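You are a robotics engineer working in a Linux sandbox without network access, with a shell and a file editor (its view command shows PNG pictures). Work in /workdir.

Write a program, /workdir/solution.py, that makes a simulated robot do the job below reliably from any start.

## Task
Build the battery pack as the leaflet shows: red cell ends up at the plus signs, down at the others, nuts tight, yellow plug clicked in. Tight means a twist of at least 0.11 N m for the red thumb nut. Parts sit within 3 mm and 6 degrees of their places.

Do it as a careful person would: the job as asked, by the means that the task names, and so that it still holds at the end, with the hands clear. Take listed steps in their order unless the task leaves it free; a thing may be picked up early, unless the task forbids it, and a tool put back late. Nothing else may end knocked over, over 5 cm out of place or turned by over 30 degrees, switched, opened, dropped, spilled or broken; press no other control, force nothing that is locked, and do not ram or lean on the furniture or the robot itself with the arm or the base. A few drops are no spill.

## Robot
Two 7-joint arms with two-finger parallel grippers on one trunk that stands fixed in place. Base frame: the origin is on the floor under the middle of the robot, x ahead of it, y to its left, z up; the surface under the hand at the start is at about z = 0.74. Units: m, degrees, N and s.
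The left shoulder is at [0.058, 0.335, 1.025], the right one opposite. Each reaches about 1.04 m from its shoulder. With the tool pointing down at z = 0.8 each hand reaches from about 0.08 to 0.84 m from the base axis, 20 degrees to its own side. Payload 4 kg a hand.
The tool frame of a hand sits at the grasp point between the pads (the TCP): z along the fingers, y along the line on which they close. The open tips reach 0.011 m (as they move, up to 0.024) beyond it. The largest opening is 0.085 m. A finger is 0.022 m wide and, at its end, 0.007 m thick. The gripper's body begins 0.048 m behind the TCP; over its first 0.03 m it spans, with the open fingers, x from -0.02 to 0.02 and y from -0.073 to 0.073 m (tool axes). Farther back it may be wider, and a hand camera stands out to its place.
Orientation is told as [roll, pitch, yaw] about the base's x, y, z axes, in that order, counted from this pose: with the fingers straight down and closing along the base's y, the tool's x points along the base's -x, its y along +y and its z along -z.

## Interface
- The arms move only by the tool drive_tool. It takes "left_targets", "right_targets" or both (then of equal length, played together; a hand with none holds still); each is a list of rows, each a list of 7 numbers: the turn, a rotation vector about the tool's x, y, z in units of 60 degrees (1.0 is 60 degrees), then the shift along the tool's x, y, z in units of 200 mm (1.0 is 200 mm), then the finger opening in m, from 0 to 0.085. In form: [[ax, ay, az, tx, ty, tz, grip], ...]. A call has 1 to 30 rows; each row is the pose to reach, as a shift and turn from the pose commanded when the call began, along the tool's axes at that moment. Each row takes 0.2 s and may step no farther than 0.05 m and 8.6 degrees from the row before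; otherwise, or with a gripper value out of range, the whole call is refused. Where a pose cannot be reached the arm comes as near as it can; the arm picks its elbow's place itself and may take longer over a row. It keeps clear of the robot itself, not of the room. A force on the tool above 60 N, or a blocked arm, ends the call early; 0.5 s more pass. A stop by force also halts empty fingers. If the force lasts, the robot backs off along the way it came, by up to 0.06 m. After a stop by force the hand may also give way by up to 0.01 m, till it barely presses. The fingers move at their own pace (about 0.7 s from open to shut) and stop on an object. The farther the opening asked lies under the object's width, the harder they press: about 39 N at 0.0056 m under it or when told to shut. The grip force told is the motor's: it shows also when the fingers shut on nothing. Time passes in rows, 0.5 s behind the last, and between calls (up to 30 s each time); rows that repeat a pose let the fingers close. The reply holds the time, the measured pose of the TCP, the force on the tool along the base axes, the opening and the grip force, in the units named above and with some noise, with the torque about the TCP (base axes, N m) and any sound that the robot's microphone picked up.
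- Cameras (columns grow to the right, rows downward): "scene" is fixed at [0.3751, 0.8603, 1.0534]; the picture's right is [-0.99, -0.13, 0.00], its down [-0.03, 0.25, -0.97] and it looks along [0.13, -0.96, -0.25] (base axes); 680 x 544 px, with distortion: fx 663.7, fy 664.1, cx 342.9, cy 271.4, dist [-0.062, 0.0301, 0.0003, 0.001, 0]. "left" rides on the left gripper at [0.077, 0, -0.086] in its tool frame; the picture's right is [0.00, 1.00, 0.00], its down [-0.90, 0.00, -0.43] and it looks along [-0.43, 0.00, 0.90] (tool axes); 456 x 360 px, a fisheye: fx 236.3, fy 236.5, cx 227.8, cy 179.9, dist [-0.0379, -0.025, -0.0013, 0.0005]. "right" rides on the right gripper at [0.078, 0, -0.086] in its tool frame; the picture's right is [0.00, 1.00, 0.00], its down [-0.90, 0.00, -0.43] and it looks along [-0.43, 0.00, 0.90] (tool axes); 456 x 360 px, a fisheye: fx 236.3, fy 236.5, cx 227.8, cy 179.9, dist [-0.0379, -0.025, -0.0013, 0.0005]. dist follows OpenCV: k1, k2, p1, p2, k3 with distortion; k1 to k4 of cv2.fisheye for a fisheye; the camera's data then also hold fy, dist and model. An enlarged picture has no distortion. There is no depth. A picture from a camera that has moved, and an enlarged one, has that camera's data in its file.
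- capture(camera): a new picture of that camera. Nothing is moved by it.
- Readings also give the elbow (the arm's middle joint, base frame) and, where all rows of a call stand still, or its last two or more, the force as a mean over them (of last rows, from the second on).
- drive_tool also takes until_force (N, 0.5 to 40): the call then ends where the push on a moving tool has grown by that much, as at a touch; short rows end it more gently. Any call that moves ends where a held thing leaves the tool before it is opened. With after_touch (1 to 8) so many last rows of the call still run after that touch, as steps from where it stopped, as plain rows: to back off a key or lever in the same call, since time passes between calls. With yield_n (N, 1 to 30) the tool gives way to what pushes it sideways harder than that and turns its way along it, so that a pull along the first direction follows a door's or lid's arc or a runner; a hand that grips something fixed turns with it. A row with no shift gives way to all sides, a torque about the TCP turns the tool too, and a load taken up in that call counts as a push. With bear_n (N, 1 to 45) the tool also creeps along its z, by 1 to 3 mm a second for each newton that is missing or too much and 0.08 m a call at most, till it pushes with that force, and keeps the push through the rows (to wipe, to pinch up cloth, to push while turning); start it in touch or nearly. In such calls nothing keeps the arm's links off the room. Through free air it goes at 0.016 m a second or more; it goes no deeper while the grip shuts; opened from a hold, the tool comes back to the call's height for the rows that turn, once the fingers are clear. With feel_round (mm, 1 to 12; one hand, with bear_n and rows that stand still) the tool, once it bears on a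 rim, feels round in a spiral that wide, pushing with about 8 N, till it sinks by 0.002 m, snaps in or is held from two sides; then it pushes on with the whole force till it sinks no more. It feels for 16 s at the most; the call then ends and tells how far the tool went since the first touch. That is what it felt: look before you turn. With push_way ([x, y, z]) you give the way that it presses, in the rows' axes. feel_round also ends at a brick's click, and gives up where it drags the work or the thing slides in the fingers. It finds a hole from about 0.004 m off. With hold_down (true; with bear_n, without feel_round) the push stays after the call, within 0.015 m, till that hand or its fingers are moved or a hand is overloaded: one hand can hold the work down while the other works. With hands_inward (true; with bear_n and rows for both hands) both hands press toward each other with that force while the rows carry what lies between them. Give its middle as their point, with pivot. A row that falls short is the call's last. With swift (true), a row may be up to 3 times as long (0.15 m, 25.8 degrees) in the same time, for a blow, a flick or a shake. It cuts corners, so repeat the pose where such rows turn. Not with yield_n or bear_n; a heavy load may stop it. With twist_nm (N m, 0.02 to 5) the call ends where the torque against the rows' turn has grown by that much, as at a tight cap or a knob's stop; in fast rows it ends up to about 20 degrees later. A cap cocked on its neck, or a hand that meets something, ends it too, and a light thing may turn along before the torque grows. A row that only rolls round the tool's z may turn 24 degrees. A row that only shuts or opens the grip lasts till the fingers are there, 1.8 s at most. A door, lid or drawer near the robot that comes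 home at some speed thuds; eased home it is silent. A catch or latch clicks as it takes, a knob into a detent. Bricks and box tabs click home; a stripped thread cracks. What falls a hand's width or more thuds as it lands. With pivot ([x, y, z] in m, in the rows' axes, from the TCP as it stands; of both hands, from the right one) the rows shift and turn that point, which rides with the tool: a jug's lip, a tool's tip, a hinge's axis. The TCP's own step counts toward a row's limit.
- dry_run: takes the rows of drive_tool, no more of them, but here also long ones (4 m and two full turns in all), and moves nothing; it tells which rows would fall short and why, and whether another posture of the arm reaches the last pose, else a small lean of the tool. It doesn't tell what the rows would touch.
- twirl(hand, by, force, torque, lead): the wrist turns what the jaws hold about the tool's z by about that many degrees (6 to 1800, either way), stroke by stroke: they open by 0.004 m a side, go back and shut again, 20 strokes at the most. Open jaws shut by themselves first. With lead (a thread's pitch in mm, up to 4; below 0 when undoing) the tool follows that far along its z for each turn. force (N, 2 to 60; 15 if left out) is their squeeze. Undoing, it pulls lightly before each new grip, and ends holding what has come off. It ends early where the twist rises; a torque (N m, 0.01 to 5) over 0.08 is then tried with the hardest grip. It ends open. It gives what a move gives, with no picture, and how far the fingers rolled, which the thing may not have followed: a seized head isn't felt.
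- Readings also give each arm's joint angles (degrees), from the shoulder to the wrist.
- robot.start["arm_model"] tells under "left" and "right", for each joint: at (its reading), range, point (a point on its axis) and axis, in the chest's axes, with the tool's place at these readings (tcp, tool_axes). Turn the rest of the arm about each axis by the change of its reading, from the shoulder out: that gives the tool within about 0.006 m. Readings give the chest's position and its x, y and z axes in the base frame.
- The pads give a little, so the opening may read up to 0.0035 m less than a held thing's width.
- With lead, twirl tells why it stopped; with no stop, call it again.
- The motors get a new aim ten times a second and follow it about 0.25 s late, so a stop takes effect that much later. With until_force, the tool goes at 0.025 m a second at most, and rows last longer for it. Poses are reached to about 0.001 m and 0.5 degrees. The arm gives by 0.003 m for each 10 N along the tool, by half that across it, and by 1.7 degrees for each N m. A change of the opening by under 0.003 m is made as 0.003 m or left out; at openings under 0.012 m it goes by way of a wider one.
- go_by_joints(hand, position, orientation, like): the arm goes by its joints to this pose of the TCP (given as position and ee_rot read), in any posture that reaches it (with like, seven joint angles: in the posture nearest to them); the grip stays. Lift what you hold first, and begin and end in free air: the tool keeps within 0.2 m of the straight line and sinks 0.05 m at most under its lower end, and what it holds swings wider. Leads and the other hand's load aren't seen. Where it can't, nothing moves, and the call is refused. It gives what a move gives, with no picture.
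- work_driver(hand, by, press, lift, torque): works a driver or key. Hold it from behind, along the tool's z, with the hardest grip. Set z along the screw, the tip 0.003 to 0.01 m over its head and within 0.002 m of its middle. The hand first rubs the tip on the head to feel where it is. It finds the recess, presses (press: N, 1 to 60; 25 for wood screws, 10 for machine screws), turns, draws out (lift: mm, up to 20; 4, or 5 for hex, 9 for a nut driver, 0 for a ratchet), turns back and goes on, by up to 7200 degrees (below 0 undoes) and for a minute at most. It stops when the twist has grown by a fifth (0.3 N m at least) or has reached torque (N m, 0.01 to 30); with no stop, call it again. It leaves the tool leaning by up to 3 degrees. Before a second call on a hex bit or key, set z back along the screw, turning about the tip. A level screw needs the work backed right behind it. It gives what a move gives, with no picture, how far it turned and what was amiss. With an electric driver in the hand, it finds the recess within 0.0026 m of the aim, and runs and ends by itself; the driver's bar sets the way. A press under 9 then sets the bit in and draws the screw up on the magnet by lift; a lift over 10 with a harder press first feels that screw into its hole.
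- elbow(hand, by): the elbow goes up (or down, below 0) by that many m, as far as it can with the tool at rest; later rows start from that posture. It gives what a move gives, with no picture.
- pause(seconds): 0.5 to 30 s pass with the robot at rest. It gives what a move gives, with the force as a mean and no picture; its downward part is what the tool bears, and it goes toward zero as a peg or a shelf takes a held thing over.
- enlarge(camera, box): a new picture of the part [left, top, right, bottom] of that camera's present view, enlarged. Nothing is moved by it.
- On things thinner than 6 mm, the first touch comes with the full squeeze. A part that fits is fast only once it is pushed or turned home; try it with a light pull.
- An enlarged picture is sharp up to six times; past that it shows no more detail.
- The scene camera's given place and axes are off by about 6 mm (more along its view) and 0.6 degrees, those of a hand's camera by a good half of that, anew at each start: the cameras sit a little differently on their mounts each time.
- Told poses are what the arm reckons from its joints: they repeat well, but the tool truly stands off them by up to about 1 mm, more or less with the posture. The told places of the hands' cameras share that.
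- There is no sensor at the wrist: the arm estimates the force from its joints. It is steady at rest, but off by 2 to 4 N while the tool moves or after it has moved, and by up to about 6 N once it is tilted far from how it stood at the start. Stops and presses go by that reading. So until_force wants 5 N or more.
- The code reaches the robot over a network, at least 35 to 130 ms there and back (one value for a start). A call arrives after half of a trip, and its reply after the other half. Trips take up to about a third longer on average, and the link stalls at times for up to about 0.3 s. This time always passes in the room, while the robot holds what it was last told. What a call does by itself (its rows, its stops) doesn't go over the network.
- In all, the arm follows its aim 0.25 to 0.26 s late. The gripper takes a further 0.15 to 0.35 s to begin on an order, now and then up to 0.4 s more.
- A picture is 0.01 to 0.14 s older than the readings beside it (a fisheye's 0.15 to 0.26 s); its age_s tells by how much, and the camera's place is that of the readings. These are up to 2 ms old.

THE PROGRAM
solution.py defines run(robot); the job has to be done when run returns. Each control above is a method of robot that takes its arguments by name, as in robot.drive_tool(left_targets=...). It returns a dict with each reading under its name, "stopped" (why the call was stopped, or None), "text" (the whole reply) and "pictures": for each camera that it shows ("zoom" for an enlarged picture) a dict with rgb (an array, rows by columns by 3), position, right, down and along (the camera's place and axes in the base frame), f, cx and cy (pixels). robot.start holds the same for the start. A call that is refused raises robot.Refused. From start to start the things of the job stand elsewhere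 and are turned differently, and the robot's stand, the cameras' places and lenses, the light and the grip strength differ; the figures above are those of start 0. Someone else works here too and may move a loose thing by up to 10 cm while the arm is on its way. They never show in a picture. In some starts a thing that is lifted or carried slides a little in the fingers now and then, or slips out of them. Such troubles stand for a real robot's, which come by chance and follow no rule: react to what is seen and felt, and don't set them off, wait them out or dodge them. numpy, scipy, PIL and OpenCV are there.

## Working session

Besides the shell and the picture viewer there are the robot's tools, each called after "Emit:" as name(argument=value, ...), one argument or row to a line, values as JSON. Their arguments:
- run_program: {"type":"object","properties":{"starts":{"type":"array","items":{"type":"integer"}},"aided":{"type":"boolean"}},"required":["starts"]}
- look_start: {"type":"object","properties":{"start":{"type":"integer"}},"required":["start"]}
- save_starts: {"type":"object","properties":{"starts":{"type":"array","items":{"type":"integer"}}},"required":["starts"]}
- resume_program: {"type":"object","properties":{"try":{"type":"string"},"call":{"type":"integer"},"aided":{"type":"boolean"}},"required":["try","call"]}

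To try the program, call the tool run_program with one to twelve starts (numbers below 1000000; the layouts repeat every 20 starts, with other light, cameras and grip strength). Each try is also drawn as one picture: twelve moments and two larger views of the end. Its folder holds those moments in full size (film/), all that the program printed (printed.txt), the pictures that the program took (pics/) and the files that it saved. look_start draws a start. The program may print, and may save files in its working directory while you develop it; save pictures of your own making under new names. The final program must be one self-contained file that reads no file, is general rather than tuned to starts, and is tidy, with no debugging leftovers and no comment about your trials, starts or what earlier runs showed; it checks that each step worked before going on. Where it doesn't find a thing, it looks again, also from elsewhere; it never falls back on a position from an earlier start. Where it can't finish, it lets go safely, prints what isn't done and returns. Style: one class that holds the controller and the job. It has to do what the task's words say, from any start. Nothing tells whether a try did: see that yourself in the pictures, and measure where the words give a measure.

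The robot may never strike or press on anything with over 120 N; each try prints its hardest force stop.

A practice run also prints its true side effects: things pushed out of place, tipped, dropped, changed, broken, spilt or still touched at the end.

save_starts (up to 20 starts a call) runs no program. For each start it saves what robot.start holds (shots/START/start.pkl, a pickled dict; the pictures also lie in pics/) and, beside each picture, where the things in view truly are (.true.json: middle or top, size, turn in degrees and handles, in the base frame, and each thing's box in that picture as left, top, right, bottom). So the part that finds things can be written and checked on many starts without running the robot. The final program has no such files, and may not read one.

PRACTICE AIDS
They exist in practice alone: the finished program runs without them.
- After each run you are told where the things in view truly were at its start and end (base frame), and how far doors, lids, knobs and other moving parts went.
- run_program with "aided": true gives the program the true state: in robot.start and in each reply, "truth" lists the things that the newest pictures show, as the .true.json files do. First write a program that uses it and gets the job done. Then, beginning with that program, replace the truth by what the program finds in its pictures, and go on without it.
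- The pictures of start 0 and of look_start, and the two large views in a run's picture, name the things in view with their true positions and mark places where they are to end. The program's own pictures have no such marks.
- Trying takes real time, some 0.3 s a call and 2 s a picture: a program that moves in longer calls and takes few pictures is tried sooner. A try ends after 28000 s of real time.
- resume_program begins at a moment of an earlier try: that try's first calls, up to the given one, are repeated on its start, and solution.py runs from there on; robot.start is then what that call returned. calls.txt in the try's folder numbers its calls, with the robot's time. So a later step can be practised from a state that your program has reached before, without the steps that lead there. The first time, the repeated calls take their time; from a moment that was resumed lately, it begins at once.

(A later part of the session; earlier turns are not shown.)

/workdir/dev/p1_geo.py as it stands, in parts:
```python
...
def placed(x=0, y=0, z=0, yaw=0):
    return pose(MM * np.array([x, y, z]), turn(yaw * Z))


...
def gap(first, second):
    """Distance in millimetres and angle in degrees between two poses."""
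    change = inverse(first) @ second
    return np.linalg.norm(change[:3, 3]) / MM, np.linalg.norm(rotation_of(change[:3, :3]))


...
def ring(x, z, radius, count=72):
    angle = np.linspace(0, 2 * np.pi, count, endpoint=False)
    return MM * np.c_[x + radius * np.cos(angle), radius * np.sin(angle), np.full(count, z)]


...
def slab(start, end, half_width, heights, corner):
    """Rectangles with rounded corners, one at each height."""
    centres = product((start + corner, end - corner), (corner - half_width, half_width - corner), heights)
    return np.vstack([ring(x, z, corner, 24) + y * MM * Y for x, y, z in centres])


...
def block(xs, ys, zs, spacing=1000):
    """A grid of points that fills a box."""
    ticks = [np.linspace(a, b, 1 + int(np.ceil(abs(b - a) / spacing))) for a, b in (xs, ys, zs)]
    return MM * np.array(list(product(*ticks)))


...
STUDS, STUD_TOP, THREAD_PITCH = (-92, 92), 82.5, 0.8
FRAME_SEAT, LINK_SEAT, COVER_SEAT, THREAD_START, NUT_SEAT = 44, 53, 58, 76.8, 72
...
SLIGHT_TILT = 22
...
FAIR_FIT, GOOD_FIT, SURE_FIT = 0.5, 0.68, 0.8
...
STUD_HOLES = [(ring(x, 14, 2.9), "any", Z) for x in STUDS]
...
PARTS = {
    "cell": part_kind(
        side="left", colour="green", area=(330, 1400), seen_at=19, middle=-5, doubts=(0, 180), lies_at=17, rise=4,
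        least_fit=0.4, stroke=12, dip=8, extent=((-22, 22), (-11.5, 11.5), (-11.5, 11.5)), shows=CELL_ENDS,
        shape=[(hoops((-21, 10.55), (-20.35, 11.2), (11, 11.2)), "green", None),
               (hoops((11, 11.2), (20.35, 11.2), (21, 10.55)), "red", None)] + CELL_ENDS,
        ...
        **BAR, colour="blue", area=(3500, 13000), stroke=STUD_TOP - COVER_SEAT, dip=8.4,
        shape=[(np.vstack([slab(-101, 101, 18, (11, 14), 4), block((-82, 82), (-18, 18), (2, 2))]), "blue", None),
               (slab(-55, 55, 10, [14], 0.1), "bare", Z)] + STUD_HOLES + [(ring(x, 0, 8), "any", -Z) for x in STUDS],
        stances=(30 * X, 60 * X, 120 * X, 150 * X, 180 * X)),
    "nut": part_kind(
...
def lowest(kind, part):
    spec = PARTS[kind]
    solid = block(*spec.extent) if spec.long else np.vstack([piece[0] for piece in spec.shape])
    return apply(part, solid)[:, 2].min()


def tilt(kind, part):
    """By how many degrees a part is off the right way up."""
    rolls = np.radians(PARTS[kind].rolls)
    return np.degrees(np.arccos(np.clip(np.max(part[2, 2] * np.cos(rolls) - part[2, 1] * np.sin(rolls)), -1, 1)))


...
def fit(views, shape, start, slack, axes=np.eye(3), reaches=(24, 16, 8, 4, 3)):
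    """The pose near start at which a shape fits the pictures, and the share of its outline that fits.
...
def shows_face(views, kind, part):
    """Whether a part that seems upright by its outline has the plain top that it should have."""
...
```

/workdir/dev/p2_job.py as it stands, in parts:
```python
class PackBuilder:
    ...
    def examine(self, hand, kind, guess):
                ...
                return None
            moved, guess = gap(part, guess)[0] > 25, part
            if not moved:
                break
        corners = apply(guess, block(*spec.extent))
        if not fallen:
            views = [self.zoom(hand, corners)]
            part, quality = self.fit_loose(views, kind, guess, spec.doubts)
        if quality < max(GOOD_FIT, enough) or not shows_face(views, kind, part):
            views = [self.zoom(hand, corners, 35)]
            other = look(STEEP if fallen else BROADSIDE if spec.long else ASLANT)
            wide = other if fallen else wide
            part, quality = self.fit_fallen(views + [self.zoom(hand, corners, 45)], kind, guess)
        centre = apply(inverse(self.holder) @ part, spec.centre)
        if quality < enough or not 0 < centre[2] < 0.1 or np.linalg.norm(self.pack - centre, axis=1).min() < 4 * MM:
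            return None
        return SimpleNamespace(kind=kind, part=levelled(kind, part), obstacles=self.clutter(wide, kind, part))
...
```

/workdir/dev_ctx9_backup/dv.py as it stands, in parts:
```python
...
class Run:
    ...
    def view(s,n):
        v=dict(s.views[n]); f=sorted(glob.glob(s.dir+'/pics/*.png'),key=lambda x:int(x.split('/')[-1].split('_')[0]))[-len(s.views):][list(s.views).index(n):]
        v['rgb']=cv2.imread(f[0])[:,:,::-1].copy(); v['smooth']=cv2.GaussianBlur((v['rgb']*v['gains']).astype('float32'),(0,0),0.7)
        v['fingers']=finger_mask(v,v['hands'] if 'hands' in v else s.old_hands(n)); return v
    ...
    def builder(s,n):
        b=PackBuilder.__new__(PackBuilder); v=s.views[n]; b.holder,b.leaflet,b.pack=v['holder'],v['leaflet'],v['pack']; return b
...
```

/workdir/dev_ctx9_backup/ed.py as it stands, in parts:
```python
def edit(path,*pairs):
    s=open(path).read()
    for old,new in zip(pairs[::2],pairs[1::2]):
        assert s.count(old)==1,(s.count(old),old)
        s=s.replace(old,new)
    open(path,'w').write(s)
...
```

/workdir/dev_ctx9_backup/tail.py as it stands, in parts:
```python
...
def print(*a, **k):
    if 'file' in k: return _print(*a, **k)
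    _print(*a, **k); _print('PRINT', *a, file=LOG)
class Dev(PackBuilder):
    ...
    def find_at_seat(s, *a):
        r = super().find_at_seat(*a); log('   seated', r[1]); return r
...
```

```bash
cd /workdir && export OMP_NUM_THREADS=1; cat dev/exp_turn.py; cat dev/sum.py; python3 dev/sum.py 023:904 | cut -c1-200 | tail -70
```

```text
import random
NAMES = {'frame': 'grey cell frame', 'cover': 'blue pack cover'}
Dev0 = Dev
class Dev(Dev0):
    kind = None
    def steps(s): return [x for x in PackBuilder.steps(s) if x[0] in NAMES]
    def tell(s):
        r = s.call('capture', camera='scene'); s.views[s.n] = {'gains': 1, 'hands': []}
        for t in r.get('truth') or []:
            if t['name'] == NAMES[s.kind]: log('   TRUE', t['name'], (apply(inverse(s.holder), t['centre']) / MM).round(), 'yaw', round(t['yaw'] - heading(s.holder)), 'tilt', t.get('tilt'), t.get('foot_top_z'))
    def upset(s, kind):
        roll = random.choice([90, -90] + [180] * 4 * (kind == 'cover')); c = PARTS[kind].centre
        F = pose(c) @ pose(axes=turn(roll * X)) @ pose(-c) @ placed(z=11 * (roll != 180))
        found = next(s.search(kind)); opts = list(grasps([grip_from_above(36, 9, 4, (0,), leans=(40 if roll == 180 else 0,))]))
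        cs = [s.best_grasp(h, [o for o in opts if o[0][2, 0] > -0.1], found.part, found.obstacles, lambda g, w: s.strain(h, s.offering(h, kind, inverse(F) @ g) @ inverse(F) @ g, w, s.leaflet)) for h in SIDES]
        first = min(filter(None, cs), key=lambda c: c.cost); fake = SimpleNamespace(hand=first.hand, grasp=inverse(F) @ first.grasp, width=36)
        ext = PARTS[kind].extent
        if roll != 180: PARTS[kind].extent = (ext[0], (-7, 7), (-22, 14))
        last = s.second_grasp(kind, fake); PARTS[kind].extent = ext
        meeting = s.offering(first.hand, kind, fake.grasp) @ inverse(F)
        last.grasp = F @ last.grasp; last.width = 36 if roll == 180 else 14
        spot = s.free_spot(last.hand, kind, last, None, found.part)
        spot = turned_about(spot, spot[:3, 3], random.uniform(-8, 8) * Z)
        log('UPSET', kind, roll, fmt(inverse(s.holder) @ spot))
        s.pick(found, first); s.hand_over(meeting, last); s.put_down(last.hand, spot); s.park(last.hand); s.tell()
    def relay(s, found, direct):
        try: return super().relay(found, direct)
        finally: s.tell()
    def complete(s, kind, seat):
        s.kind = kind
        try: s.upset(kind)
        except Exception as e:
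            print('upset failed', repr(e)); s.attempt(s.recover, True)
        ok = super().complete(kind, seat)
        if not ok: print('FAILED', kind); s.attempt(s.recover, True)
        return True
VARIATIONS = VARIATIONS[:5]
# condensed log: sum.py RUN:START [from to]
import sys,re
L=open('runs/'+sys.argv[1].replace(':','_start')+'/log.txt').read().split('\n'); a,b=(map(int,sys.argv[2:4]) if len(sys.argv)>3 else (0,len(L)))
best=None
def rnd(s): return re.sub(r'-?\d+\.\d+',lambda m:'%.0f'%float(m[0]),s)
for i,l in list(enumerate(L,1))[a:b]:
    m=re.match(r'\s+fit (\w+) (\w+) \[(\d+).*?\] x\d+ q ([\d.]+) (\[.*?\])',l)
    if m and m[1]=='fit_fallen':
        if ',' in l[:40] and (best is None or m[4]>best[0]): best=(m[4],m[3],m[5])
        continue
    if best: print('    ff',best[1],best[0],rnd(best[2])); best=None
    if m and m[1]=='fit_loose' or 'spot' in l[:9]: continue
    if m: print('  ',m[1][:7],m[3],m[4],rnd(m[5]))
    elif l.startswith(('PICK','UPSET','DROP','PRINT','===','FAILED','   TRUE')): print(i,rnd(l)[:110].replace('PRINT Trouble:','!'))
    elif 'take_hold' in l and l.split()[2].startswith('set_'): print('   grip',re.search(r' o([\d.]+)',l)[1])
    elif "['" in l and 'heard' not in l: print(i,l[:40],l[l.index("['"):][:110])
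   grip 35.8
   measure 73 0.93 [348 -13 863 | 50 -2 -5]
   hand_ov 77 0.99 [349 -12 863 | 50 -2 -5]
   grip 14.1
76    TRUE grey cell frame [ 61. -68.  18.] yaw 177 tilt 90 [1, 1]
77 === STEP frame [0 0 44 | 0 0 0] after call 89 t 168 cpu 7
   examine 95 0.51 [384 -78 742 | -23 7 -98]
    ff 96 0.94 [386 -77 758 | 65 -76 -76]
140 PICK frame [373 -74 758 | -65 76 -76] right cost 53 [-0 -15 7 | 90 -0 -0]
   pick 105 0.97 [373 -74 758 | -65 76 -76]
   grip 14.1
   measure 113 0.79 [349 -15 870 | -40 2 -6]
   hand_ov 117 0.92 [348 -14 870 | -40 2 -6]
   grip 35.8
170    TRUE grey cell frame [ 211. -115.    7.] yaw 180 tilt 0 [1, 1]
   examine 135 0.88 [318 -219 740 | -0 -0 -96]
182 PICK frame [318 -219 740 | -0 -0 -96] right cost 0 [0 0 27 | 0 0 0]
   pick 137 0.89 [318 -219 740 | -0 0 -96]
   grip 35.8
   measure 146 0.89 [349 -10 836 | -0 0 -96]
   find_at 155 0.88 [453 -21 784 | -0 0 -96]
   examine 161 0.99 [395 -313 740 | 0 0 94]
218 UPSET cover 90 [60 -75 18 | -90 -3 3]
219 PICK cover [395 -313 740 | 0 0 94] right cost 0 [0 0 27 | 0 0 0]
   pick 167 1.00 [395 -313 741 | -0 -0 94]
   grip 35.8
   measure 175 0.94 [347 -13 861 | -4 -74 158]
   hand_ov 179 0.60 [350 -15 856 | 15 69 -155]
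   grip 14.1
246    TRUE blue pack cover [ 61. -68.  18.] yaw 184 tilt 90 [1, 1]
247 === STEP cover [0 0 58 | 0 0 0] after call 191 t 374 cpu 18
   locate 193 1.00 [453 -21 740 | -0 -0 -96]
   examine 202 0.80 [375 -32 739 | 61 64 68]
   examine 209 0.75 [373 -53 739 | 52 71 58]
   examine 217 0.58 [370 -142 740 | 89 46 91]
    ff 218 0.92 [372 -74 759 | 73 70 66]
370 PICK cover [372 -74 758 | 70 68 68] left cost 57 [60 15 7 | 0 -127 -127]
   pick 227 0.49 [373 -73 758 | 70 68 68]
   grip 13.4
   measure 235 0.21 [358 -16 857 | 43 -12 17]
382    TRUE blue pack cover [   1. -106.  135.] yaw 90 tilt 42 [1, 1]
383 ! the cover can't be made out in the left hand.
   examine 250 0.73 [361 -222 741 | -77 -57 72]
397 PICK cover [361 -222 741 | -77 -57 72] left cost 49 [-2 -15 8 | 88 -7 -7]
   pick 255 0.49 [356 -218 741 | -76 -59 73]
401    TRUE blue pack cover [210. -81.  18.] yaw 0 tilt 90 [1, 1]
402 ! the cover is no longer where it was.
   examine 265 0.85 [358 -211 740 | -66 -58 69]
412 PICK cover [358 -211 740 | -66 -58 69] left cost 49 [-0 -15 9 | 82 -1 -1]
   pick 270 0.38 [358 -221 740 | -66 -58 69]
416    TRUE blue pack cover [210. -81.  18.] yaw 0 tilt 90 [1, 1]
417 ! the cover is no longer where it was.
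   examine 278 0.69 [361 -228 740 | -73 -64 65]
   examine 285 0.58 [361 -222 740 | -70 -60 68]
    ff 286 0.85 [359 -223 756 | 64 -72 -75]
529    TRUE blue pack cover [210. -81.  18.] yaw 0 tilt 90 [1, 1]
   examine 306 0.81 [341 -220 740 | 68 61 67]
544 PICK cover [341 -220 740 | 68 61 67] left cost 60 [-60 15 8 | -85 0 -0]
   pick 314 0.40 [341 -231 740 | 68 61 67]
548    TRUE blue pack cover [210. -81.  18.] yaw 0 tilt 90 [1, 1]
549 ! the cover is no longer where it was.
   examine 324 0.81 [340 -228 740 | 68 62 66]
562    TRUE blue pack cover [210. -81.  18.] yaw 0 tilt 90 [1, 1]
   examine 338 0.82 [341 -222 740 | 68 62 66]
574 PICK cover [341 -222 740 | 68 62 66] left cost 60 [-60 15 8 | -85 -0 1]
   pick 347 0.40 [340 -234 740 | 68 62 66]
578    TRUE blue pack cover [210. -81.  18.] yaw 0 tilt 90 [1, 1]
579 ! the cover is no longer where it was.
580 PRINT FAILED cover
581 PRINT The pack is built.
```

```bash
cd /workdir && export OMP_NUM_THREADS=1; cat dev/t_v.py; python3 dev/t_v.py 1 023:904:202 023:904:218 023:904:226 023:904:227 023:904:235 023:904:250 023:904:255 023:904:265
```

```text
import sys; sys.path.insert(0,'dev')
from dv import *
ims=[]
for a in sys.argv[2:]:
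    run,n=a.rsplit(':',1); n=int(n); r=Run(run); F=[f for f in r.fits if n in f[2]]; v=r.view(n)
    if F: f=max(F,key=lambda f:f[-1][1]); ims.append(overlay(v,f[3],f[-1][0],'%s %s q%.2f'%(a,f[0],f[-1][1])))
    else: ims.append(show(v['rgb']*v['gains'])); cv2.putText(ims[-1],a,(4,16),0,0.5,(0,255,255),1)
mont(ims,min(4,len(ims)),'dev/m.png',float(sys.argv[1]))Traceback (most recent call last):
  File "/workdir/dev/t_v.py", line 5, in <module>
    run,n=a.rsplit(':',1); n=int(n); r=Run(run); F=[f for f in r.fits if n in f[2]]; v=r.view(n)
                                                                                       ~~~~~~^^^
  File "/workdir/dev/dv.py", line 11, in view
    v=dict(s.views[n]); f=sorted(glob.glob(s.dir+'/pics/*.png'),key=lambda x:int(x.split('/')[-1].split('_')[0]))[-len(s.views):][list(s.views).index(n):]
           ~~~~~~~^^^
KeyError: 226
```

View /workdir/dev/m.png

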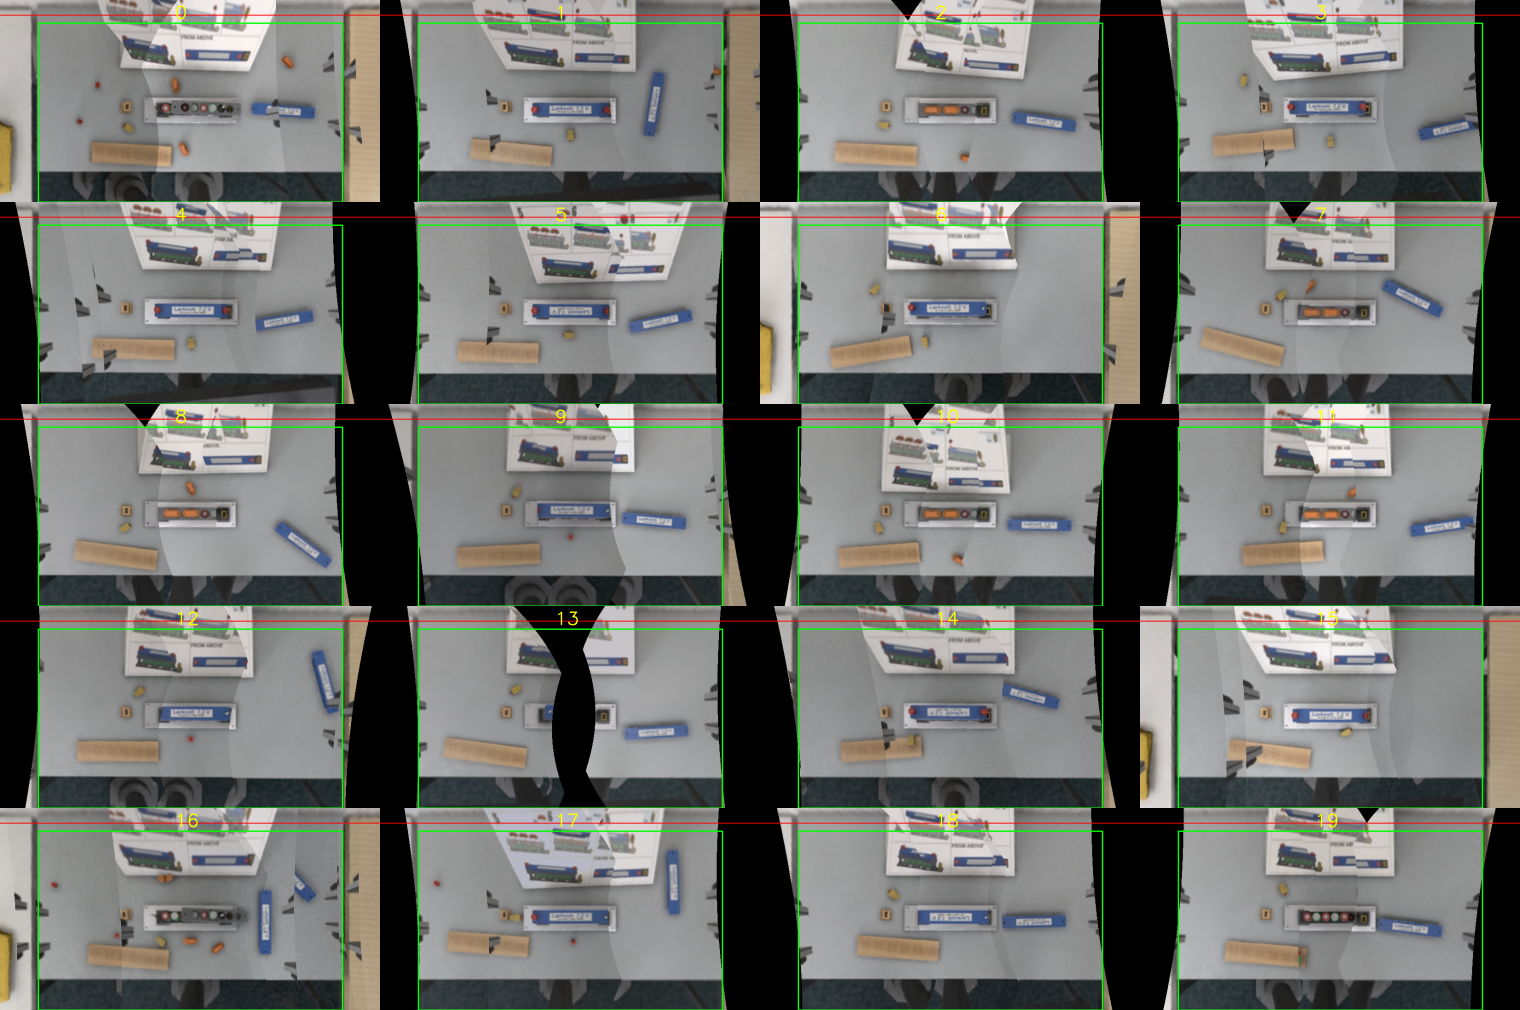

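```bash
cd /workdir && export OMP_NUM_THREADS=1; python3 dev/t_v.py 0.85 023:904:202 023:904:218 023:904:227 023:904:228 023:904:235 023:904:236 023:904:250 023:904:255
```

```text
(no output)
```

View /workdir/dev/m.png

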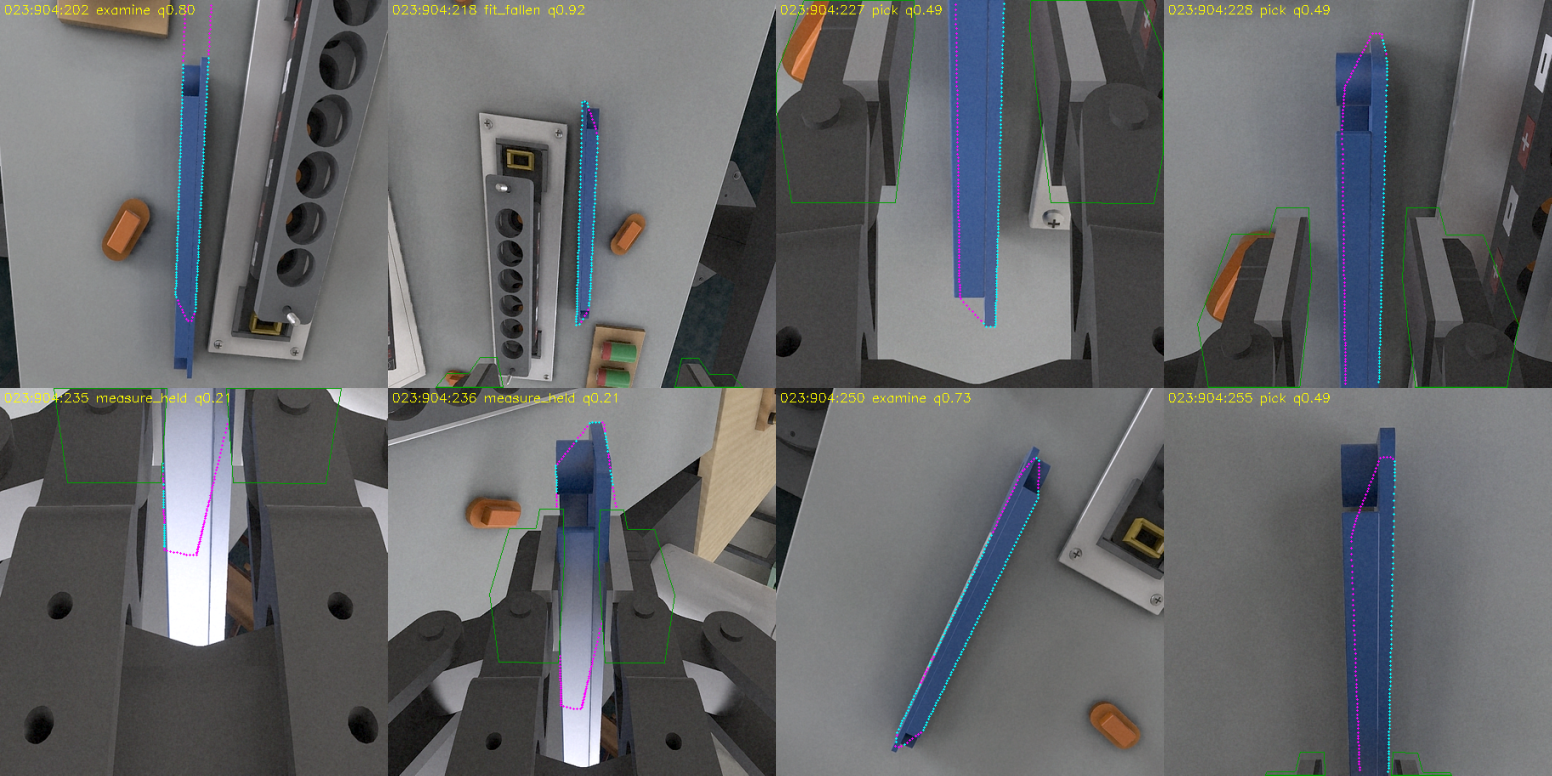

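```bash
cd /workdir && export OMP_NUM_THREADS=1; cat dev/dv.py; cat dev/ed.py; cat dev/t_fr.py
```

```text
import sys,glob,pickle,cv2,numpy as np
sys.path.insert(0,'dev')
from mont import mont
exec(open('dev/p1_geo.py').read()+open('dev/p2_job.py').read())
np.set_printoptions(precision=2,suppress=True,linewidth=200)
def fmt(T): return '[%s | %s]' % (' '.join('%.2f' % v for v in T[:3, 3] / MM), ' '.join('%.1f' % v for v in rotation_of(T[:3, :3])))
class Run:
    def __init__(s,r):
        s.dir=glob.glob('runs/'+r.replace(':','_start')+('' if ':' in r else '*'))[0]; s.views,s.fits,s.states=pickle.load(open(s.dir+'/dev.pkl','rb'))
    def view(s,n):
        v=dict(s.views[n]); f=sorted(glob.glob(s.dir+'/pics/*.png'),key=lambda x:int(x.split('/')[-1].split('_')[0]))[-len(s.views):][list(s.views).index(n):]
        v['rgb']=cv2.imread(f[0])[:,:,::-1].copy(); v['smooth']=cv2.GaussianBlur((v['rgb']*v['gains']).astype('float32'),(0,0),0.7)
        v['fingers']=finger_mask(v,v['hands'] if 'hands' in v else s.old_hands(n)); return v
    def old_hands(s,n):
        import re
        H={}
        for l in open(s.dir+'/log.txt'):
            m=re.match(r'(\d+) t\d+ \S+ (\w) \d+ \[(.*?)\] \[(.*?)\] F .* o([\d.]+) j4',l)
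            if m and int(m[1])<=n: H[m[2]]=(pose(np.array(m[3].split(),float)*MM,Rotation.from_euler('xyz',eval(m[4]),degrees=True).as_matrix()@DOWN),float(m[5]))
        return list(H.values())
    def builder(s,n):
        b=PackBuilder.__new__(PackBuilder); v=s.views[n]; b.holder,b.leaflet,b.pack=v['holder'],v['leaflet'],v['pack']; return b
def show(rgb): return np.ascontiguousarray((255*np.clip(rgb/255.,0,1)**0.75).astype('uint8')[:,:,::-1])
def overlay(v,shape,T,text=''):
    im=show(v['rgb']*v['gains'])
    for P,N,c in outline(v,shape,T):
        px=project(v,apply(T,P)); e,ok=find_edges(v,px,N,c,3); good=ok&(np.abs(((px-e)*N).sum(1))<1.3)
        for q,g in zip(px,good): cv2.circle(im,tuple(np.round(q).astype(int)),1,(255,255,0) if g else (255,0,255),-1)
    cv2.drawContours(im,cv2.findContours(v['fingers'],cv2.RETR_LIST,cv2.CHAIN_APPROX_SIMPLE)[0],-1,(0,160,0),1)
    cv2.putText(im,text,(4,16),0,0.5,(0,255,255),1); return im
if __name__=='__main__':
    r=Run(sys.argv[1]); ims=[]
    for n in map(int,sys.argv[2:]):
        F=[f for f in r.fits if n in f[2]]; v=r.view(n)
        if F:
            f=max(F,key=lambda f:f[-1][1]); ims.append(overlay(v,f[3],f[-1][0],'%d %s %s q%.2f'%(n,f[0],f[1],f[-1][1])))
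        else:
            ims.append(show(v['rgb']*v['gains'])); cv2.putText(ims[-1],str(n),(4,16),0,0.5,(0,255,255),1)
    mont(ims,min(4,len(ims)),'dev/m.png',0.9)
def edit(path,*pairs):
    s=open(path).read()
    for old,new in zip(pairs[::2],pairs[1::2]):
        assert s.count(old)==1,(s.count(old),old)
        s=s.replace(old,new)
    open(path,'w').write(s)
def swap(path,start,end,new):
    s=open(path).read(); assert s.count(start)==1,start
    a=s.index(start); b=s.index(end,a); open(path,'w').write(s[:a]+new+s[b:])
G,J='dev/p1_geo.py','dev/p2_job.py'
import sys,re,time; sys.path.insert(0,'dev')
from dv import *
from multiprocessing import Pool
kind=sys.argv[2]
def cases(pat):
    for d in sorted(sum((glob.glob('runs/'+p) for p in pat.split(',')),[])):
        L=open(d+'/log.txt').read()
        for a,b in dict.fromkeys(re.findall(r'fit_fallen %s \[(\d+), (\d+)\]'%kind,L)): yield d[5:8]+':'+d[14:],int(a),int(b)
def one(c):
    cv2.setNumThreads(1)
    run,a,bb=c; r=Run(run); b=r.builder(a); b.spilled={kind}; b.fitted=[]
    w=max(n for n in r.views if n<a and r.views[n].get('model')=='fisheye'); V=[r.view(a),r.view(bb)]
    G=b.spot(r.view(w),kind)
    if not G: return '%s %d none'%(run[4:],a)
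    g=min(G,key=lambda g:np.linalg.norm(project(V[0],g[:3,3])-228))
    q1=0
    if a-1 in r.views and r.views[a-1].get('model')!='fisheye': q1=b.fit_loose([r.view(a-1)],kind,g)[1]
    T,q=b.fit_fallen(V,kind,g)
    col=np.median(np.vstack([sample(v['smooth'],project(v,apply(T,block((-95,95),(-15,15),(7,7),5)))[None])[0] for v in V]),axis=0)
    return '%s %d %.2f q%.2f t%.0f low%.0f c%s %s'%(run[4:],a,q1,q,tilt(kind,T),(lowest(kind,T)-b.holder[2,3])/MM,','.join('%.0f'%x for x in apply(inverse(b.holder)@T,PARTS[kind].centre)/MM),','.join('%.0f'%x for x in col))
R=Pool(2).map(one,list(cases(sys.argv[1])),1)
print('\n'.join(R))
```

```bash
cd /workdir && export OMP_NUM_THREADS=1; cat > dev/t_cov.py <<'E'
import sys; sys.path.insert(0,'dev')
from dv import *
def shape(zw,xw,zb,rb,xb=92,look='blue'):
    return [(np.vstack([slab(-101,101,18,(11,14),4)]),look,None),(block((-xw,xw),(-18,18),(zw,11)),look,None)]+[(np.vstack([ring(x,zb,rb),ring(x,11,rb)]),look,None) for x in (-xb,xb)]+[(slab(-55,55,10,[14],0.1),'bare',Z)]+STUD_HOLES+[(ring(x,zb,rb),'any',-Z) for x in STUDS]
C=[]
for run in ('023:904','023:906','023:900','023:909','023:917','023:903','022:901','022:912'):
    r=Run(run); seen={}
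    for f in r.fits:
        if f[1]=='cover' and f[0] in('pick','measure_held','hand_over','fit_fallen','examine'):
            k=tuple(f[2])
            if k not in seen or f[-1][1]>seen[k][-1][1]: seen[k]=f
    for k,f in seen.items():
        T=f[-1][0]
        if lowest('cover',T)>0.736: C.append((run,k,f[0],T,f[-1][1],[r.view(n) for n in k]))
S={'old':PARTS['cover'].shape,'a':shape(0.5,82,0,7),'b':shape(0.5,81,0,8),'c':shape(0,80,0,6.5)}
for run,k,name,T,q,V in C:
    print(run,k,name[:6],'t%.0f'%tilt('cover',T),' '.join('%.2f'%fit(V,s,T,[2]*6,reaches=(12,8,4,3))[1] for s in S.values()))
E
python3 dev/t_cov.py | cut -c5- | column -c 200
```

```text
bash: column: command not found
```

```bash
cd /workdir && export OMP_NUM_THREADS=1; python3 dev/t_cov.py | cut -c5- > /tmp/o.txt; grep -v ' t[0-9] ' /tmp/o.txt | head -70; grep ' t[0-9] ' /tmp/o.txt | head -20
```

```text
904 (175, 176) measur t50 0.94 0.94 0.94 0.94
904 (179, 180) hand_o t49 0.63 0.62 0.61 0.65
904 (218, 221) fit_fa t94 0.92 0.90 0.81 0.78
904 (218,) fit_fa t94 0.92 0.90 0.90 0.86
904 (221,) fit_fa t94 0.91 0.88 0.94 0.81
904 (227, 228) pick t90 0.79 0.91 0.91 0.93
904 (235, 236) measur t44 0.19 0.15 0.18 0.14
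904 (286, 289) fit_fa t87 0.84 0.88 0.89 0.83
904 (289,) fit_fa t87 0.95 0.97 0.99 0.94
906 (172, 173) measur t50 0.90 0.90 0.90 0.90
906 (176, 177) hand_o t44 0.94 0.97 0.97 0.92
900 (172, 173) measur t50 0.96 0.96 0.96 0.96
900 (176, 177) hand_o t58 0.42 0.39 0.41 0.40
900 (191, 194) fit_fa t18 0.96 0.96 0.96 0.96
900 (191,) fit_fa t18 0.96 0.97 0.97 0.97
900 (194,) fit_fa t19 0.91 0.94 0.95 0.96
900 (196, 197) pick t19 0.95 0.96 0.96 0.95
909 (122, 123) measur t90 0.86 0.86 0.86 0.86
909 (127, 128) hand_o t90 0.59 0.60 0.65 0.58
909 (147, 150) fit_fa t180 0.81 0.75 0.84 0.67
909 (155, 156) pick t180 0.70 0.68 0.75 0.67
909 (164, 165) measur t91 0.75 0.64 0.78 0.64
909 (169, 170) hand_o t90 0.99 0.99 0.99 0.99
901 (209, 210) measur t50 0.98 0.98 0.98 0.98
901 (213, 214) hand_o t50 0.58 0.33 0.32 0.37
901 (238,) fit_fa t169 0.91 0.84 0.95 0.85
901 (238, 241) fit_fa t168 0.91 0.86 0.94 0.85
901 (241,) fit_fa t168 0.90 0.86 0.94 0.85
901 (246, 247) pick t168 0.69 0.70 0.71 0.70
901 (256, 257) measur t89 0.59 0.60 0.57 0.59
901 (260, 261) hand_o t89 0.98 0.97 0.97 0.97
912 (200, 201) measur t90 0.88 0.88 0.88 0.88
912 (205, 206) hand_o t89 0.58 0.60 0.62 0.57
912 (229,) fit_fa t179 0.73 0.72 0.81 0.71
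912 (229, 232) fit_fa t179 0.75 0.71 0.79 0.66
912 (232,) fit_fa t179 0.77 0.73 0.83 0.71
912 (238, 239) pick t180 0.69 0.63 0.70 0.65
912 (247, 248) measur t90 0.71 0.62 0.75 0.63
912 (252, 253) hand_o t90 0.99 0.99 0.99 0.99
904 (161,) examin t0 0.99 0.99 0.99 0.99
904 (167, 168) pick t0 1.00 1.00 1.00 1.00
906 (158,) examin t0 1.00 1.00 1.00 1.00
906 (164, 165) pick t0 1.00 1.00 1.00 1.00
900 (158,) examin t0 0.99 1.00 1.00 1.00
900 (164, 165) pick t0 0.99 0.99 0.99 0.99
900 (205, 206) measur t2 1.00 1.00 1.00 1.00
909 (106,) examin t1 1.00 1.00 1.00 1.00
909 (112, 113) pick t0 0.87 0.89 0.89 0.89
909 (189,) examin t0 1.00 1.00 1.00 1.00
909 (191, 192) pick t0 1.00 0.98 0.98 0.98
909 (200, 201) measur t0 1.00 1.00 1.00 1.00
917 (100,) examin t1 0.99 1.00 1.00 1.00
917 (106, 107) pick t0 0.88 0.89 0.89 0.89
917 (125,) examin t1 0.99 0.99 0.99 0.99
917 (127, 128) pick t0 1.00 1.00 1.00 1.00
917 (138, 139) measur t1 0.99 0.99 0.99 0.99
903 (93,) examin t0 0.99 1.00 1.00 0.99
903 (106,) examin t0 0.99 0.99 0.99 0.99
903 (108, 109) pick t0 0.99 1.00 1.00 1.00
```

```bash
cd /workdir && export OMP_NUM_THREADS=1; python3 - <<'E'
import sys; sys.path.insert(0,'dev')
from ed import *
edit(G,'''        shape=[(np.vstack([slab(-101, 101, 18, (11, 14), 4), block((-82, 82), (-18, 18), (2, 2))]), "blue", None),
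               (slab(-55, 55, 10, [14], 0.1), "bare", Z)] + STUD_HOLES + [(ring(x, 0, 8), "any", -Z) for x in STUDS],
''','''        shape=[(slab(-101, 101, 18, (11, 14), 4), "blue", None), (block((-81, 81), (-18, 18), (0.5, 11)), "blue", None),
               (slab(-55, 55, 10, [14], 0.1), "bare", Z)] + STUD_HOLES + [(ring(x, 0, 8), "any", -Z) for x in STUDS]
        + [(np.vstack([ring(x, 0, 8), ring(x, 11, 8)]), "blue", None) for x in STUDS],
''')
edit(J,'''        if quality < max(GOOD_FIT, enough) or not shows_face(views, kind, part):''','''        if quality < max(GOOD_FIT, enough) or tilt(kind, part) > SLIGHT_TILT or not shows_face(views, kind, part):''')
E
cat > dev/t_cov2.py <<'E'
import sys; sys.path.insert(0,'dev')
from dv import *
for d in sorted(glob.glob('runs/021_*')+glob.glob('runs/018_*')):
    run=d[5:8]+':'+d[14:]; r=Run(run); seen={}; out=[]
    for f in r.fits:
        if f[1]=='cover':
            k=tuple(f[2])
            if k not in seen or f[-1][1]>seen[k][-1][1]: seen[k]=f
    for k,f in seen.items():
        V=[r.view(n) for n in k]
        if f[0].startswith('find_at'):
            b=r.builder(k[0]); p,ok=b.find_at_seat(V,'cover',placed(z=COVER_SEAT)); T,q=fit(V,PARTS['cover'].shape,p,[1]*6,reaches=(4,3)) if p is not None else (f[-1][0],0)
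            out.append('seat %s %.2f>%.2f'%(ok,f[-1][1],q))
        elif f[0]=='measure_held':
            T,q=fit(V,PARTS['cover'].shape,*f[4:-1]); out.append('held %.2f>%.2f d%.2f %.2f'%(f[-1][1],q,*gap(T,f[-1][0])))
    print(run,' | '.join(out))
E
grep -n "fits" dev/tail.py; python3 dev/t_cov2.py
```

```text
19:    DEV.fits.append((who, name, [v['n'] for v in views], shape, start, slack, axes, reaches, r))
37:        s.n = 0; s.fits = []; s.views = {}; s.states = {}
91:    finally: pickle.dump((d.views, d.fits, d.states), open('dev.pkl', 'wb'))
018:310 held 1.00>1.00 d0.00 0.00 | seat True 0.97>0.97
018:500 held 1.00>1.00 d0.00 0.00 | seat True 0.97>0.97
018:501 held 1.00>1.00 d0.00 0.00 | seat True 0.97>0.98
018:502 held 0.92>0.92 d0.00 0.00 | seat True 0.97>0.97
018:505 held 0.93>0.93 d0.00 0.00 | seat True 0.97>0.96
018:509 
018:511 held 1.00>1.00 d0.00 0.00 | seat True 0.98>0.98
018:512 held 0.86>0.86 d0.00 0.00 | seat True 0.95>0.95
018:513 held 0.96>0.96 d0.00 0.00 | seat True 0.97>0.97
018:517 held 1.00>1.00 d0.00 0.00 | seat True 0.95>0.96
018:518 held 1.00>1.00 d0.00 0.00 | seat True 0.97>0.97
018:519 held 1.00>1.00 d0.00 0.00 | seat True 0.98>0.98
021:801 held 1.00>1.00 d0.00 0.00 | seat True 0.97>0.97
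021:803 held 0.97>0.97 d0.00 0.00 | seat True 0.97>0.97
021:804 held 1.00>1.00 d0.00 0.00 | seat True 0.98>0.98
021:806 held 0.98>0.98 d0.00 0.00 | seat False 0.06>0.00
021:807 held 0.92>0.92 d0.00 0.00 | seat True 0.97>0.96
021:808 held 0.98>0.98 d0.00 0.00 | seat True 0.98>0.98
021:809 held 1.00>1.00 d0.00 0.00 | seat True 0.96>0.96
021:812 held 0.88>0.88 d0.00 0.00 | seat True 0.97>0.97
021:813 held 0.97>0.97 d0.00 0.00 | seat True 0.97>0.96
021:814 held 0.94>0.94 d0.00 0.00 | seat True 0.96>0.96
021:815 held 1.00>1.00 d0.00 0.00 | seat True 0.96>0.97
021:818 held 1.00>1.00 d0.00 0.00 | seat True 0.98>0.98
```

```bash
cd /workdir && export OMP_NUM_THREADS=1; python3 dev/sum.py 023:917 | cut -c1-170 | head -50; echo; python3 dev/sum.py 023:903 | cut -c1-170 | head -40; cat runs/023_start903/printed.txt | head
```

```text
   locate 51 1.00 [586 -84 740 | -0 -0 -92]
   examine 58 0.88 [524 -451 740 | -0 -0 -87]
43 UPSET frame -90 [0 -75 18 | 8 -123 -123]
44 PICK frame [524 -451 740 | 0 0 -87] right cost 0 [0 0 27 | 0 0 180]
   pick 64 0.94 [524 -451 740 | 0 0 -87]
56 PRINT upset failed RuntimeError('the right hand met something on its way to the frame')
57 === STEP frame [0 0 44 | 0 0 0] after call 68 t 124 cpu 6
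   examine 74 0.86 [532 -356 740 | -0 0 -86]
68 PICK frame [532 -356 740 | 0 0 -86] right cost 0 [0 0 27 | 0 0 0]
   pick 76 0.94 [533 -356 740 | 0 -0 -86]
   grip 36.0
   measure 85 0.91 [481 -80 836 | -0 -0 -92]
   find_at 94 0.91 [587 -83 784 | 0 0 -92]
   examine 100 0.99 [687 -422 740 | -1 0 -1]
104 UPSET cover 180 [180 -95 14 | 180 -0 -0]
105 PICK cover [687 -422 740 | 0 0 -1] right cost 25 [-16 0 29 | -62 0 169]
   pick 106 0.88 [687 -422 740 | 0 0 -1]
   grip 36.0
115 113 t205 travel<hand_over<upset<complete ['right hand out of reach, approached as far as the arm can: row 11 (row 11: joint 4 at its end (1 is at the s
116 PRINT upset failed RuntimeError('the right arm is at its limit')
120 === STEP cover [0 0 58 | 0 0 0] after call 116 t 213 cpu 10
   locate 118 1.00 [586 -84 740 | -0 -0 -92]
   examine 125 0.99 [495 -415 740 | -1 -0 1]
129 PICK cover [495 -415 740 | 0 0 1] right cost 0 [0 0 27 | 0 0 180]
   pick 127 1.00 [495 -415 740 | 0 -0 1]
   grip 36.0
   measure 138 0.99 [481 -80 836 | -0 0 88]
   find_at 147 0.97 [587 -83 798 | -0 0 -92]
156 PRINT The pack is built.

   locate 51 1.00 [504 -94 740 | 0 -0 -94]
   examine 58 0.88 [314 -425 740 | -0 -0 -94]
43 PRINT upset failed TypeError("'NoneType' object is not subscriptable")
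44 === STEP frame [0 0 44 | 0 0 0] after call 61 t 107 cpu 6
   examine 67 0.90 [314 -425 739 | -0 0 -94]
55 PICK frame [314 -425 739 | -0 -0 -94] right cost 0 [0 0 27 | 0 0 0]
   pick 69 0.95 [315 -425 740 | -0 0 -94]
   grip 35.8
   measure 78 0.91 [399 -86 837 | 0 -0 -94]
   find_at 87 0.92 [504 -94 784 | 0 -0 -94]
   examine 93 0.99 [420 -475 740 | 0 0 98]
91 PRINT upset failed TypeError("'NoneType' object is not subscriptable")
92 === STEP cover [0 0 58 | 0 0 0] after call 96 t 164 cpu 11
   locate 99 1.00 [504 -93 740 | 0 -0 -94]
   examine 106 0.99 [420 -475 740 | 0 0 98]
102 PICK cover [420 -475 740 | 0 0 98] right cost 0 [0 0 27 | 0 0 0]
   pick 108 0.99 [420 -475 740 | -0 0 98]
   grip 35.8
   measure 118 0.97 [400 -86 837 | 0 0 -94]
   find_at 129 0.96 [504 -93 798 | 0 -0 -94]
130 PRINT The pack is built.
upset failed TypeError("'NoneType' object is not subscriptable")
upset failed TypeError("'NoneType' object is not subscriptable")
The pack is built.
```

```bash
cd /workdir && sed -n 44,60p runs/023_start917/log.txt | cut -c1-220; sed -n 110,118p runs/023_start917/log.txt | cut -c1-260; echo; cat runs/021_start806/printed.txt; python3 dev/sum.py 021:806 | cut -c1-150 | tail -32
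```

```text
PICK frame [523.99 -451.13 739.88 | 0.0 0.0 -87.2] right cost 0.0 [0.00 0.00 26.96 | 0.0 0.0 180.0]
62 t114 travel<park<pick<upset<complete l 20 [ 380.6  430.  1000.6] [0.1, 0.2, 120.0] F [-0.2, -0.7, -1.1] T [0.18, -0.04, 0.07] o85.1 J(-35 8 -20 107 3 65 74) 
63 t119 travel<pick<upset<complete r 25 [ 523.8 -452.   817.1] [0.0, 0.0, 92.9] F [0.3, 1.1, -0.5] T [-0.2, 0.08, 0.22] o46.5 J(-4 39 16 98 -15 45 -60) 
   fit pick frame [64, 65] x1 q 0.94 [523.93 -451.24 740.26 | 0.0 0.0 -87.1] d [0.11 -0.07 0.38 | 0.0 0.0 0.0]
   fit fit_loose frame [64, 65] x1 q 0.80 [525.24 -477.12 740.08 | 0.2 0.1 -87.1] d [-0.08 0.01 -0.16 | 0.0 0.1 0.0]
   fit fit_loose frame [64, 65] x1 q 0.73 [526.54 -503.02 739.84 | 0.2 0.2 -87.1] d [-0.15 0.01 -0.38 | -0.0 0.3 0.0]
   fit fit_loose frame [64, 65] x1 q 0.78 [522.62 -425.37 740.40 | -0.1 0.0 -87.1] d [0.10 -0.02 0.12 | -0.1 -0.1 -0.0]
   fit fit_loose frame [64, 65] x1 q 0.74 [521.33 -399.42 740.39 | -0.1 -0.0 -87.1] d [0.11 -0.01 0.09 | -0.0 -0.1 -0.0]
66 t121 close_on<pick<upset<complete r 6 [ 524.5 -451.1  786.7] [0.0, 0.0, 92.9] F [0.6, 1.9, 0.2] T [-0.38, 0.13, 0.06] o45.9 J(-5 42 15 99 -16 41 -58) 
67 t122 settle<close_on<pick<upset<complet r 2 [ 524.  -451.1  787.1] [0.0, 0.0, 92.9] F [0.8, 2.1, 0.1] T [-0.33, 0.21, 0.07] o46.5 J(-5 42 16 99 -16 41 -58) 
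   settled 0.20 mm 0.03 deg
68 t124 close_on<pick<upset<complete r 5 [ 524.4 -451.1  775.2] [-0.2, 0.1, 93.0] F [-0.9, 1.1, 2.0] T [-0.15, -0.11, 0.14] o45.9 J(-5 43 15 100 -16 39 -58) ["stopped in row 5 (right hand): the force on the tool changed 
PRINT upset failed RuntimeError('the right hand met something on its way to the frame')
=== STEP frame [0.00 0.00 44.00 | 0.0 0.0 0.0] after call 68 t 124 cpu 6
69 t131 travel<search<fetch r 30 [ 596.6 -375.2 1022.4] [-0.4, 0.1, -90.2] F [-0.3, 0.6, 0.2] T [-0.1, 0.12, 0.02] o45.9 J(-17 35 -23 65 13 83 86) 
70 t132 travel<search<fetch r 1 [ 595.7 -374.6 1024.7] [0.1, -0.2, -89.7] F [0.4, 1.2, 0.0] T [-0.2, 0.06, 0.03] o46.5 J(-17 34 -23 65 13 83 86) 
   spot frame 71 ['[536.89 -347.33 740.22 | -0.0 -0.0 -88.2]']
109 t196 settle<close_on<pick<upset<complet r 2 [ 670.5 -421.6  789.2] [0.0, 40.1, 179.1] F [0.5, -0.5, -0.9] T [0.15, 0.12, 0.37] o46.5 J(-29 50 -25 111 -22 -19 42) 
   settled 0.33 mm 0.26 deg
110 t198 close_on<pick<upset<complete r 6 [ 670.8 -421.5  769.1] [0.0, 40.1, 179.1] F [-0.4, -0.3, 0.0] T [0.13, 0.18, 0.24] o46.5 J(-30 53 -26 111 -21 -22 42) 
111 t200 set_fingers<take_hold<close_on<pic r 1 [ 670.7 -421.   769.1] [-0.1, 40.1, 179.5] F [-0.6, -0.5, 0.3] T [0.05, 0.09, 0.24] o36.0 J(-30 53 -26 111 -20 -21 42) 
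112 t201 lift<pick<upset<complete r 4 [ 670.3 -420.   794.5] [-0.1, 40.0, 179.5] F [0.6, -2.2, -0.9] T [0.26, 0.03, 0.33] o36.0 J(-29 49 -25 111 -22 -18 42) 
113 t205 travel<hand_over<upset<complete r 30 [ 478.6 -414.3  807.3] [0.0, 40.1, -180.0] F [0.8, 0.1, -1.2] T [0.02, -0.02, 0.17] o36.0 J(-61 58 -60 145 -33 -51 67) ['right hand out of reach, approached as far as the arm can: row 11 (row 11: joint 4 at its end
PRINT upset failed RuntimeError('the right arm is at its limit')
114 t206 set_fingers<let_go<recover r 1 [ 478.6 -414.2  807.3] [0.0, 40.1, 179.6] F [0.9, 0.3, -0.2] T [-0.03, 0.1, 0.04] o46.5 J(-60 58 -60 145 -33 -52 66) 
115 t211 travel<park r 19 [ 381.1 -429.6 1000.5] [-0.3, -0.2, -120.4] F [0.2, 0.7, 1.3] T [-0.06, -0.01, 0.06] o46.5 J(-9 7 10 108 -1 66 78) 

Trouble: the frame slipped out of the right hand.
Trouble: the cover slipped out of the right hand.
Trouble: the cover is no longer where it was.
Trouble: the cover is no longer where it was.
Trouble: the cover is no longer where it was.
Trouble: the cover is no longer where it was.
Trouble: the cover is no longer where it was.
Trouble: the cover is no longer where it was.
Trouble: the cover is no longer where it was.
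Trouble: the cover is no longer where it was.
Trouble: the cover is no longer where it was.
Not fitted: cover, nut, nut, plug.
689 ! the cover is no longer where it was.
   examine 538 0.53 [519 -217 738 | 1 -5 96]
    ff 539 0.63 [522 -215 757 | -112 -126 18]
725 PICK cover [518 -215 754 | 120 134 -0] right cost 144 [-61 0 -13 | -176 -0 39]
   pick 547 0.35 [518 -215 754 | 119 135 -0]
729 ! the cover is no longer where it was.
   examine 556 0.60 [518 -216 736 | 2 -1 96]
    ff 557 0.71 [519 -215 755 | -118 -133 2]
765 PICK cover [519 -215 754 | -120 -134 0] right cost 144 [61 -0 -13 | -0 155 -0]
   pick 564 0.42 [517 -216 754 | -120 -134 0]
768 ! the cover is no longer where it was.
   examine 572 0.58 [519 -216 737 | -0 -2 96]
    ff 573 0.90 [518 -215 754 | 120 134 1]
803 PICK cover [518 -215 754 | 120 134 0] right cost 144 [-61 0 -13 | -176 -0 39]
   pick 581 0.33 [517 -215 754 | 119 135 0]
807 ! the cover is no longer where it was.
   examine 590 0.53 [518 -217 736 | 3 -0 96]
    ff 591 0.64 [517 -215 759 | 117 131 6]
842 PICK cover [517 -215 759 | 117 131 6] right cost 126 [-63 2 -9 | -170 -2 39]
   pick 599 0.42 [519 -218 759 | 117 130 6]
846 ! the cover is no longer where it was.
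   examine 608 0.56 [519 -217 737 | 1 -3 96]
    ff 609 0.65 [516 -215 760 | 115 129 9]
881 PICK cover [516 -215 760 | 115 129 9] right cost 120 [-63 3 -7 | -166 -3 39]
   pick 617 0.42 [518 -219 760 | 116 129 10]
885 ! the cover is no longer where it was.
   examine 626 0.59 [518 -216 736 | 3 1 96]
    ff 627 0.75 [518 -215 754 | -120 -134 -0]
921 PICK cover [518 -215 754 | -120 -134 -0] right cost 144 [61 0 -13 | 0 155 0]
   pick 634 0.34 [517 -215 754 | -120 -134 -0]
924 ! the cover is no longer where it was.
925 PRINT Not fitted: cover, nut, nut, plug.
```

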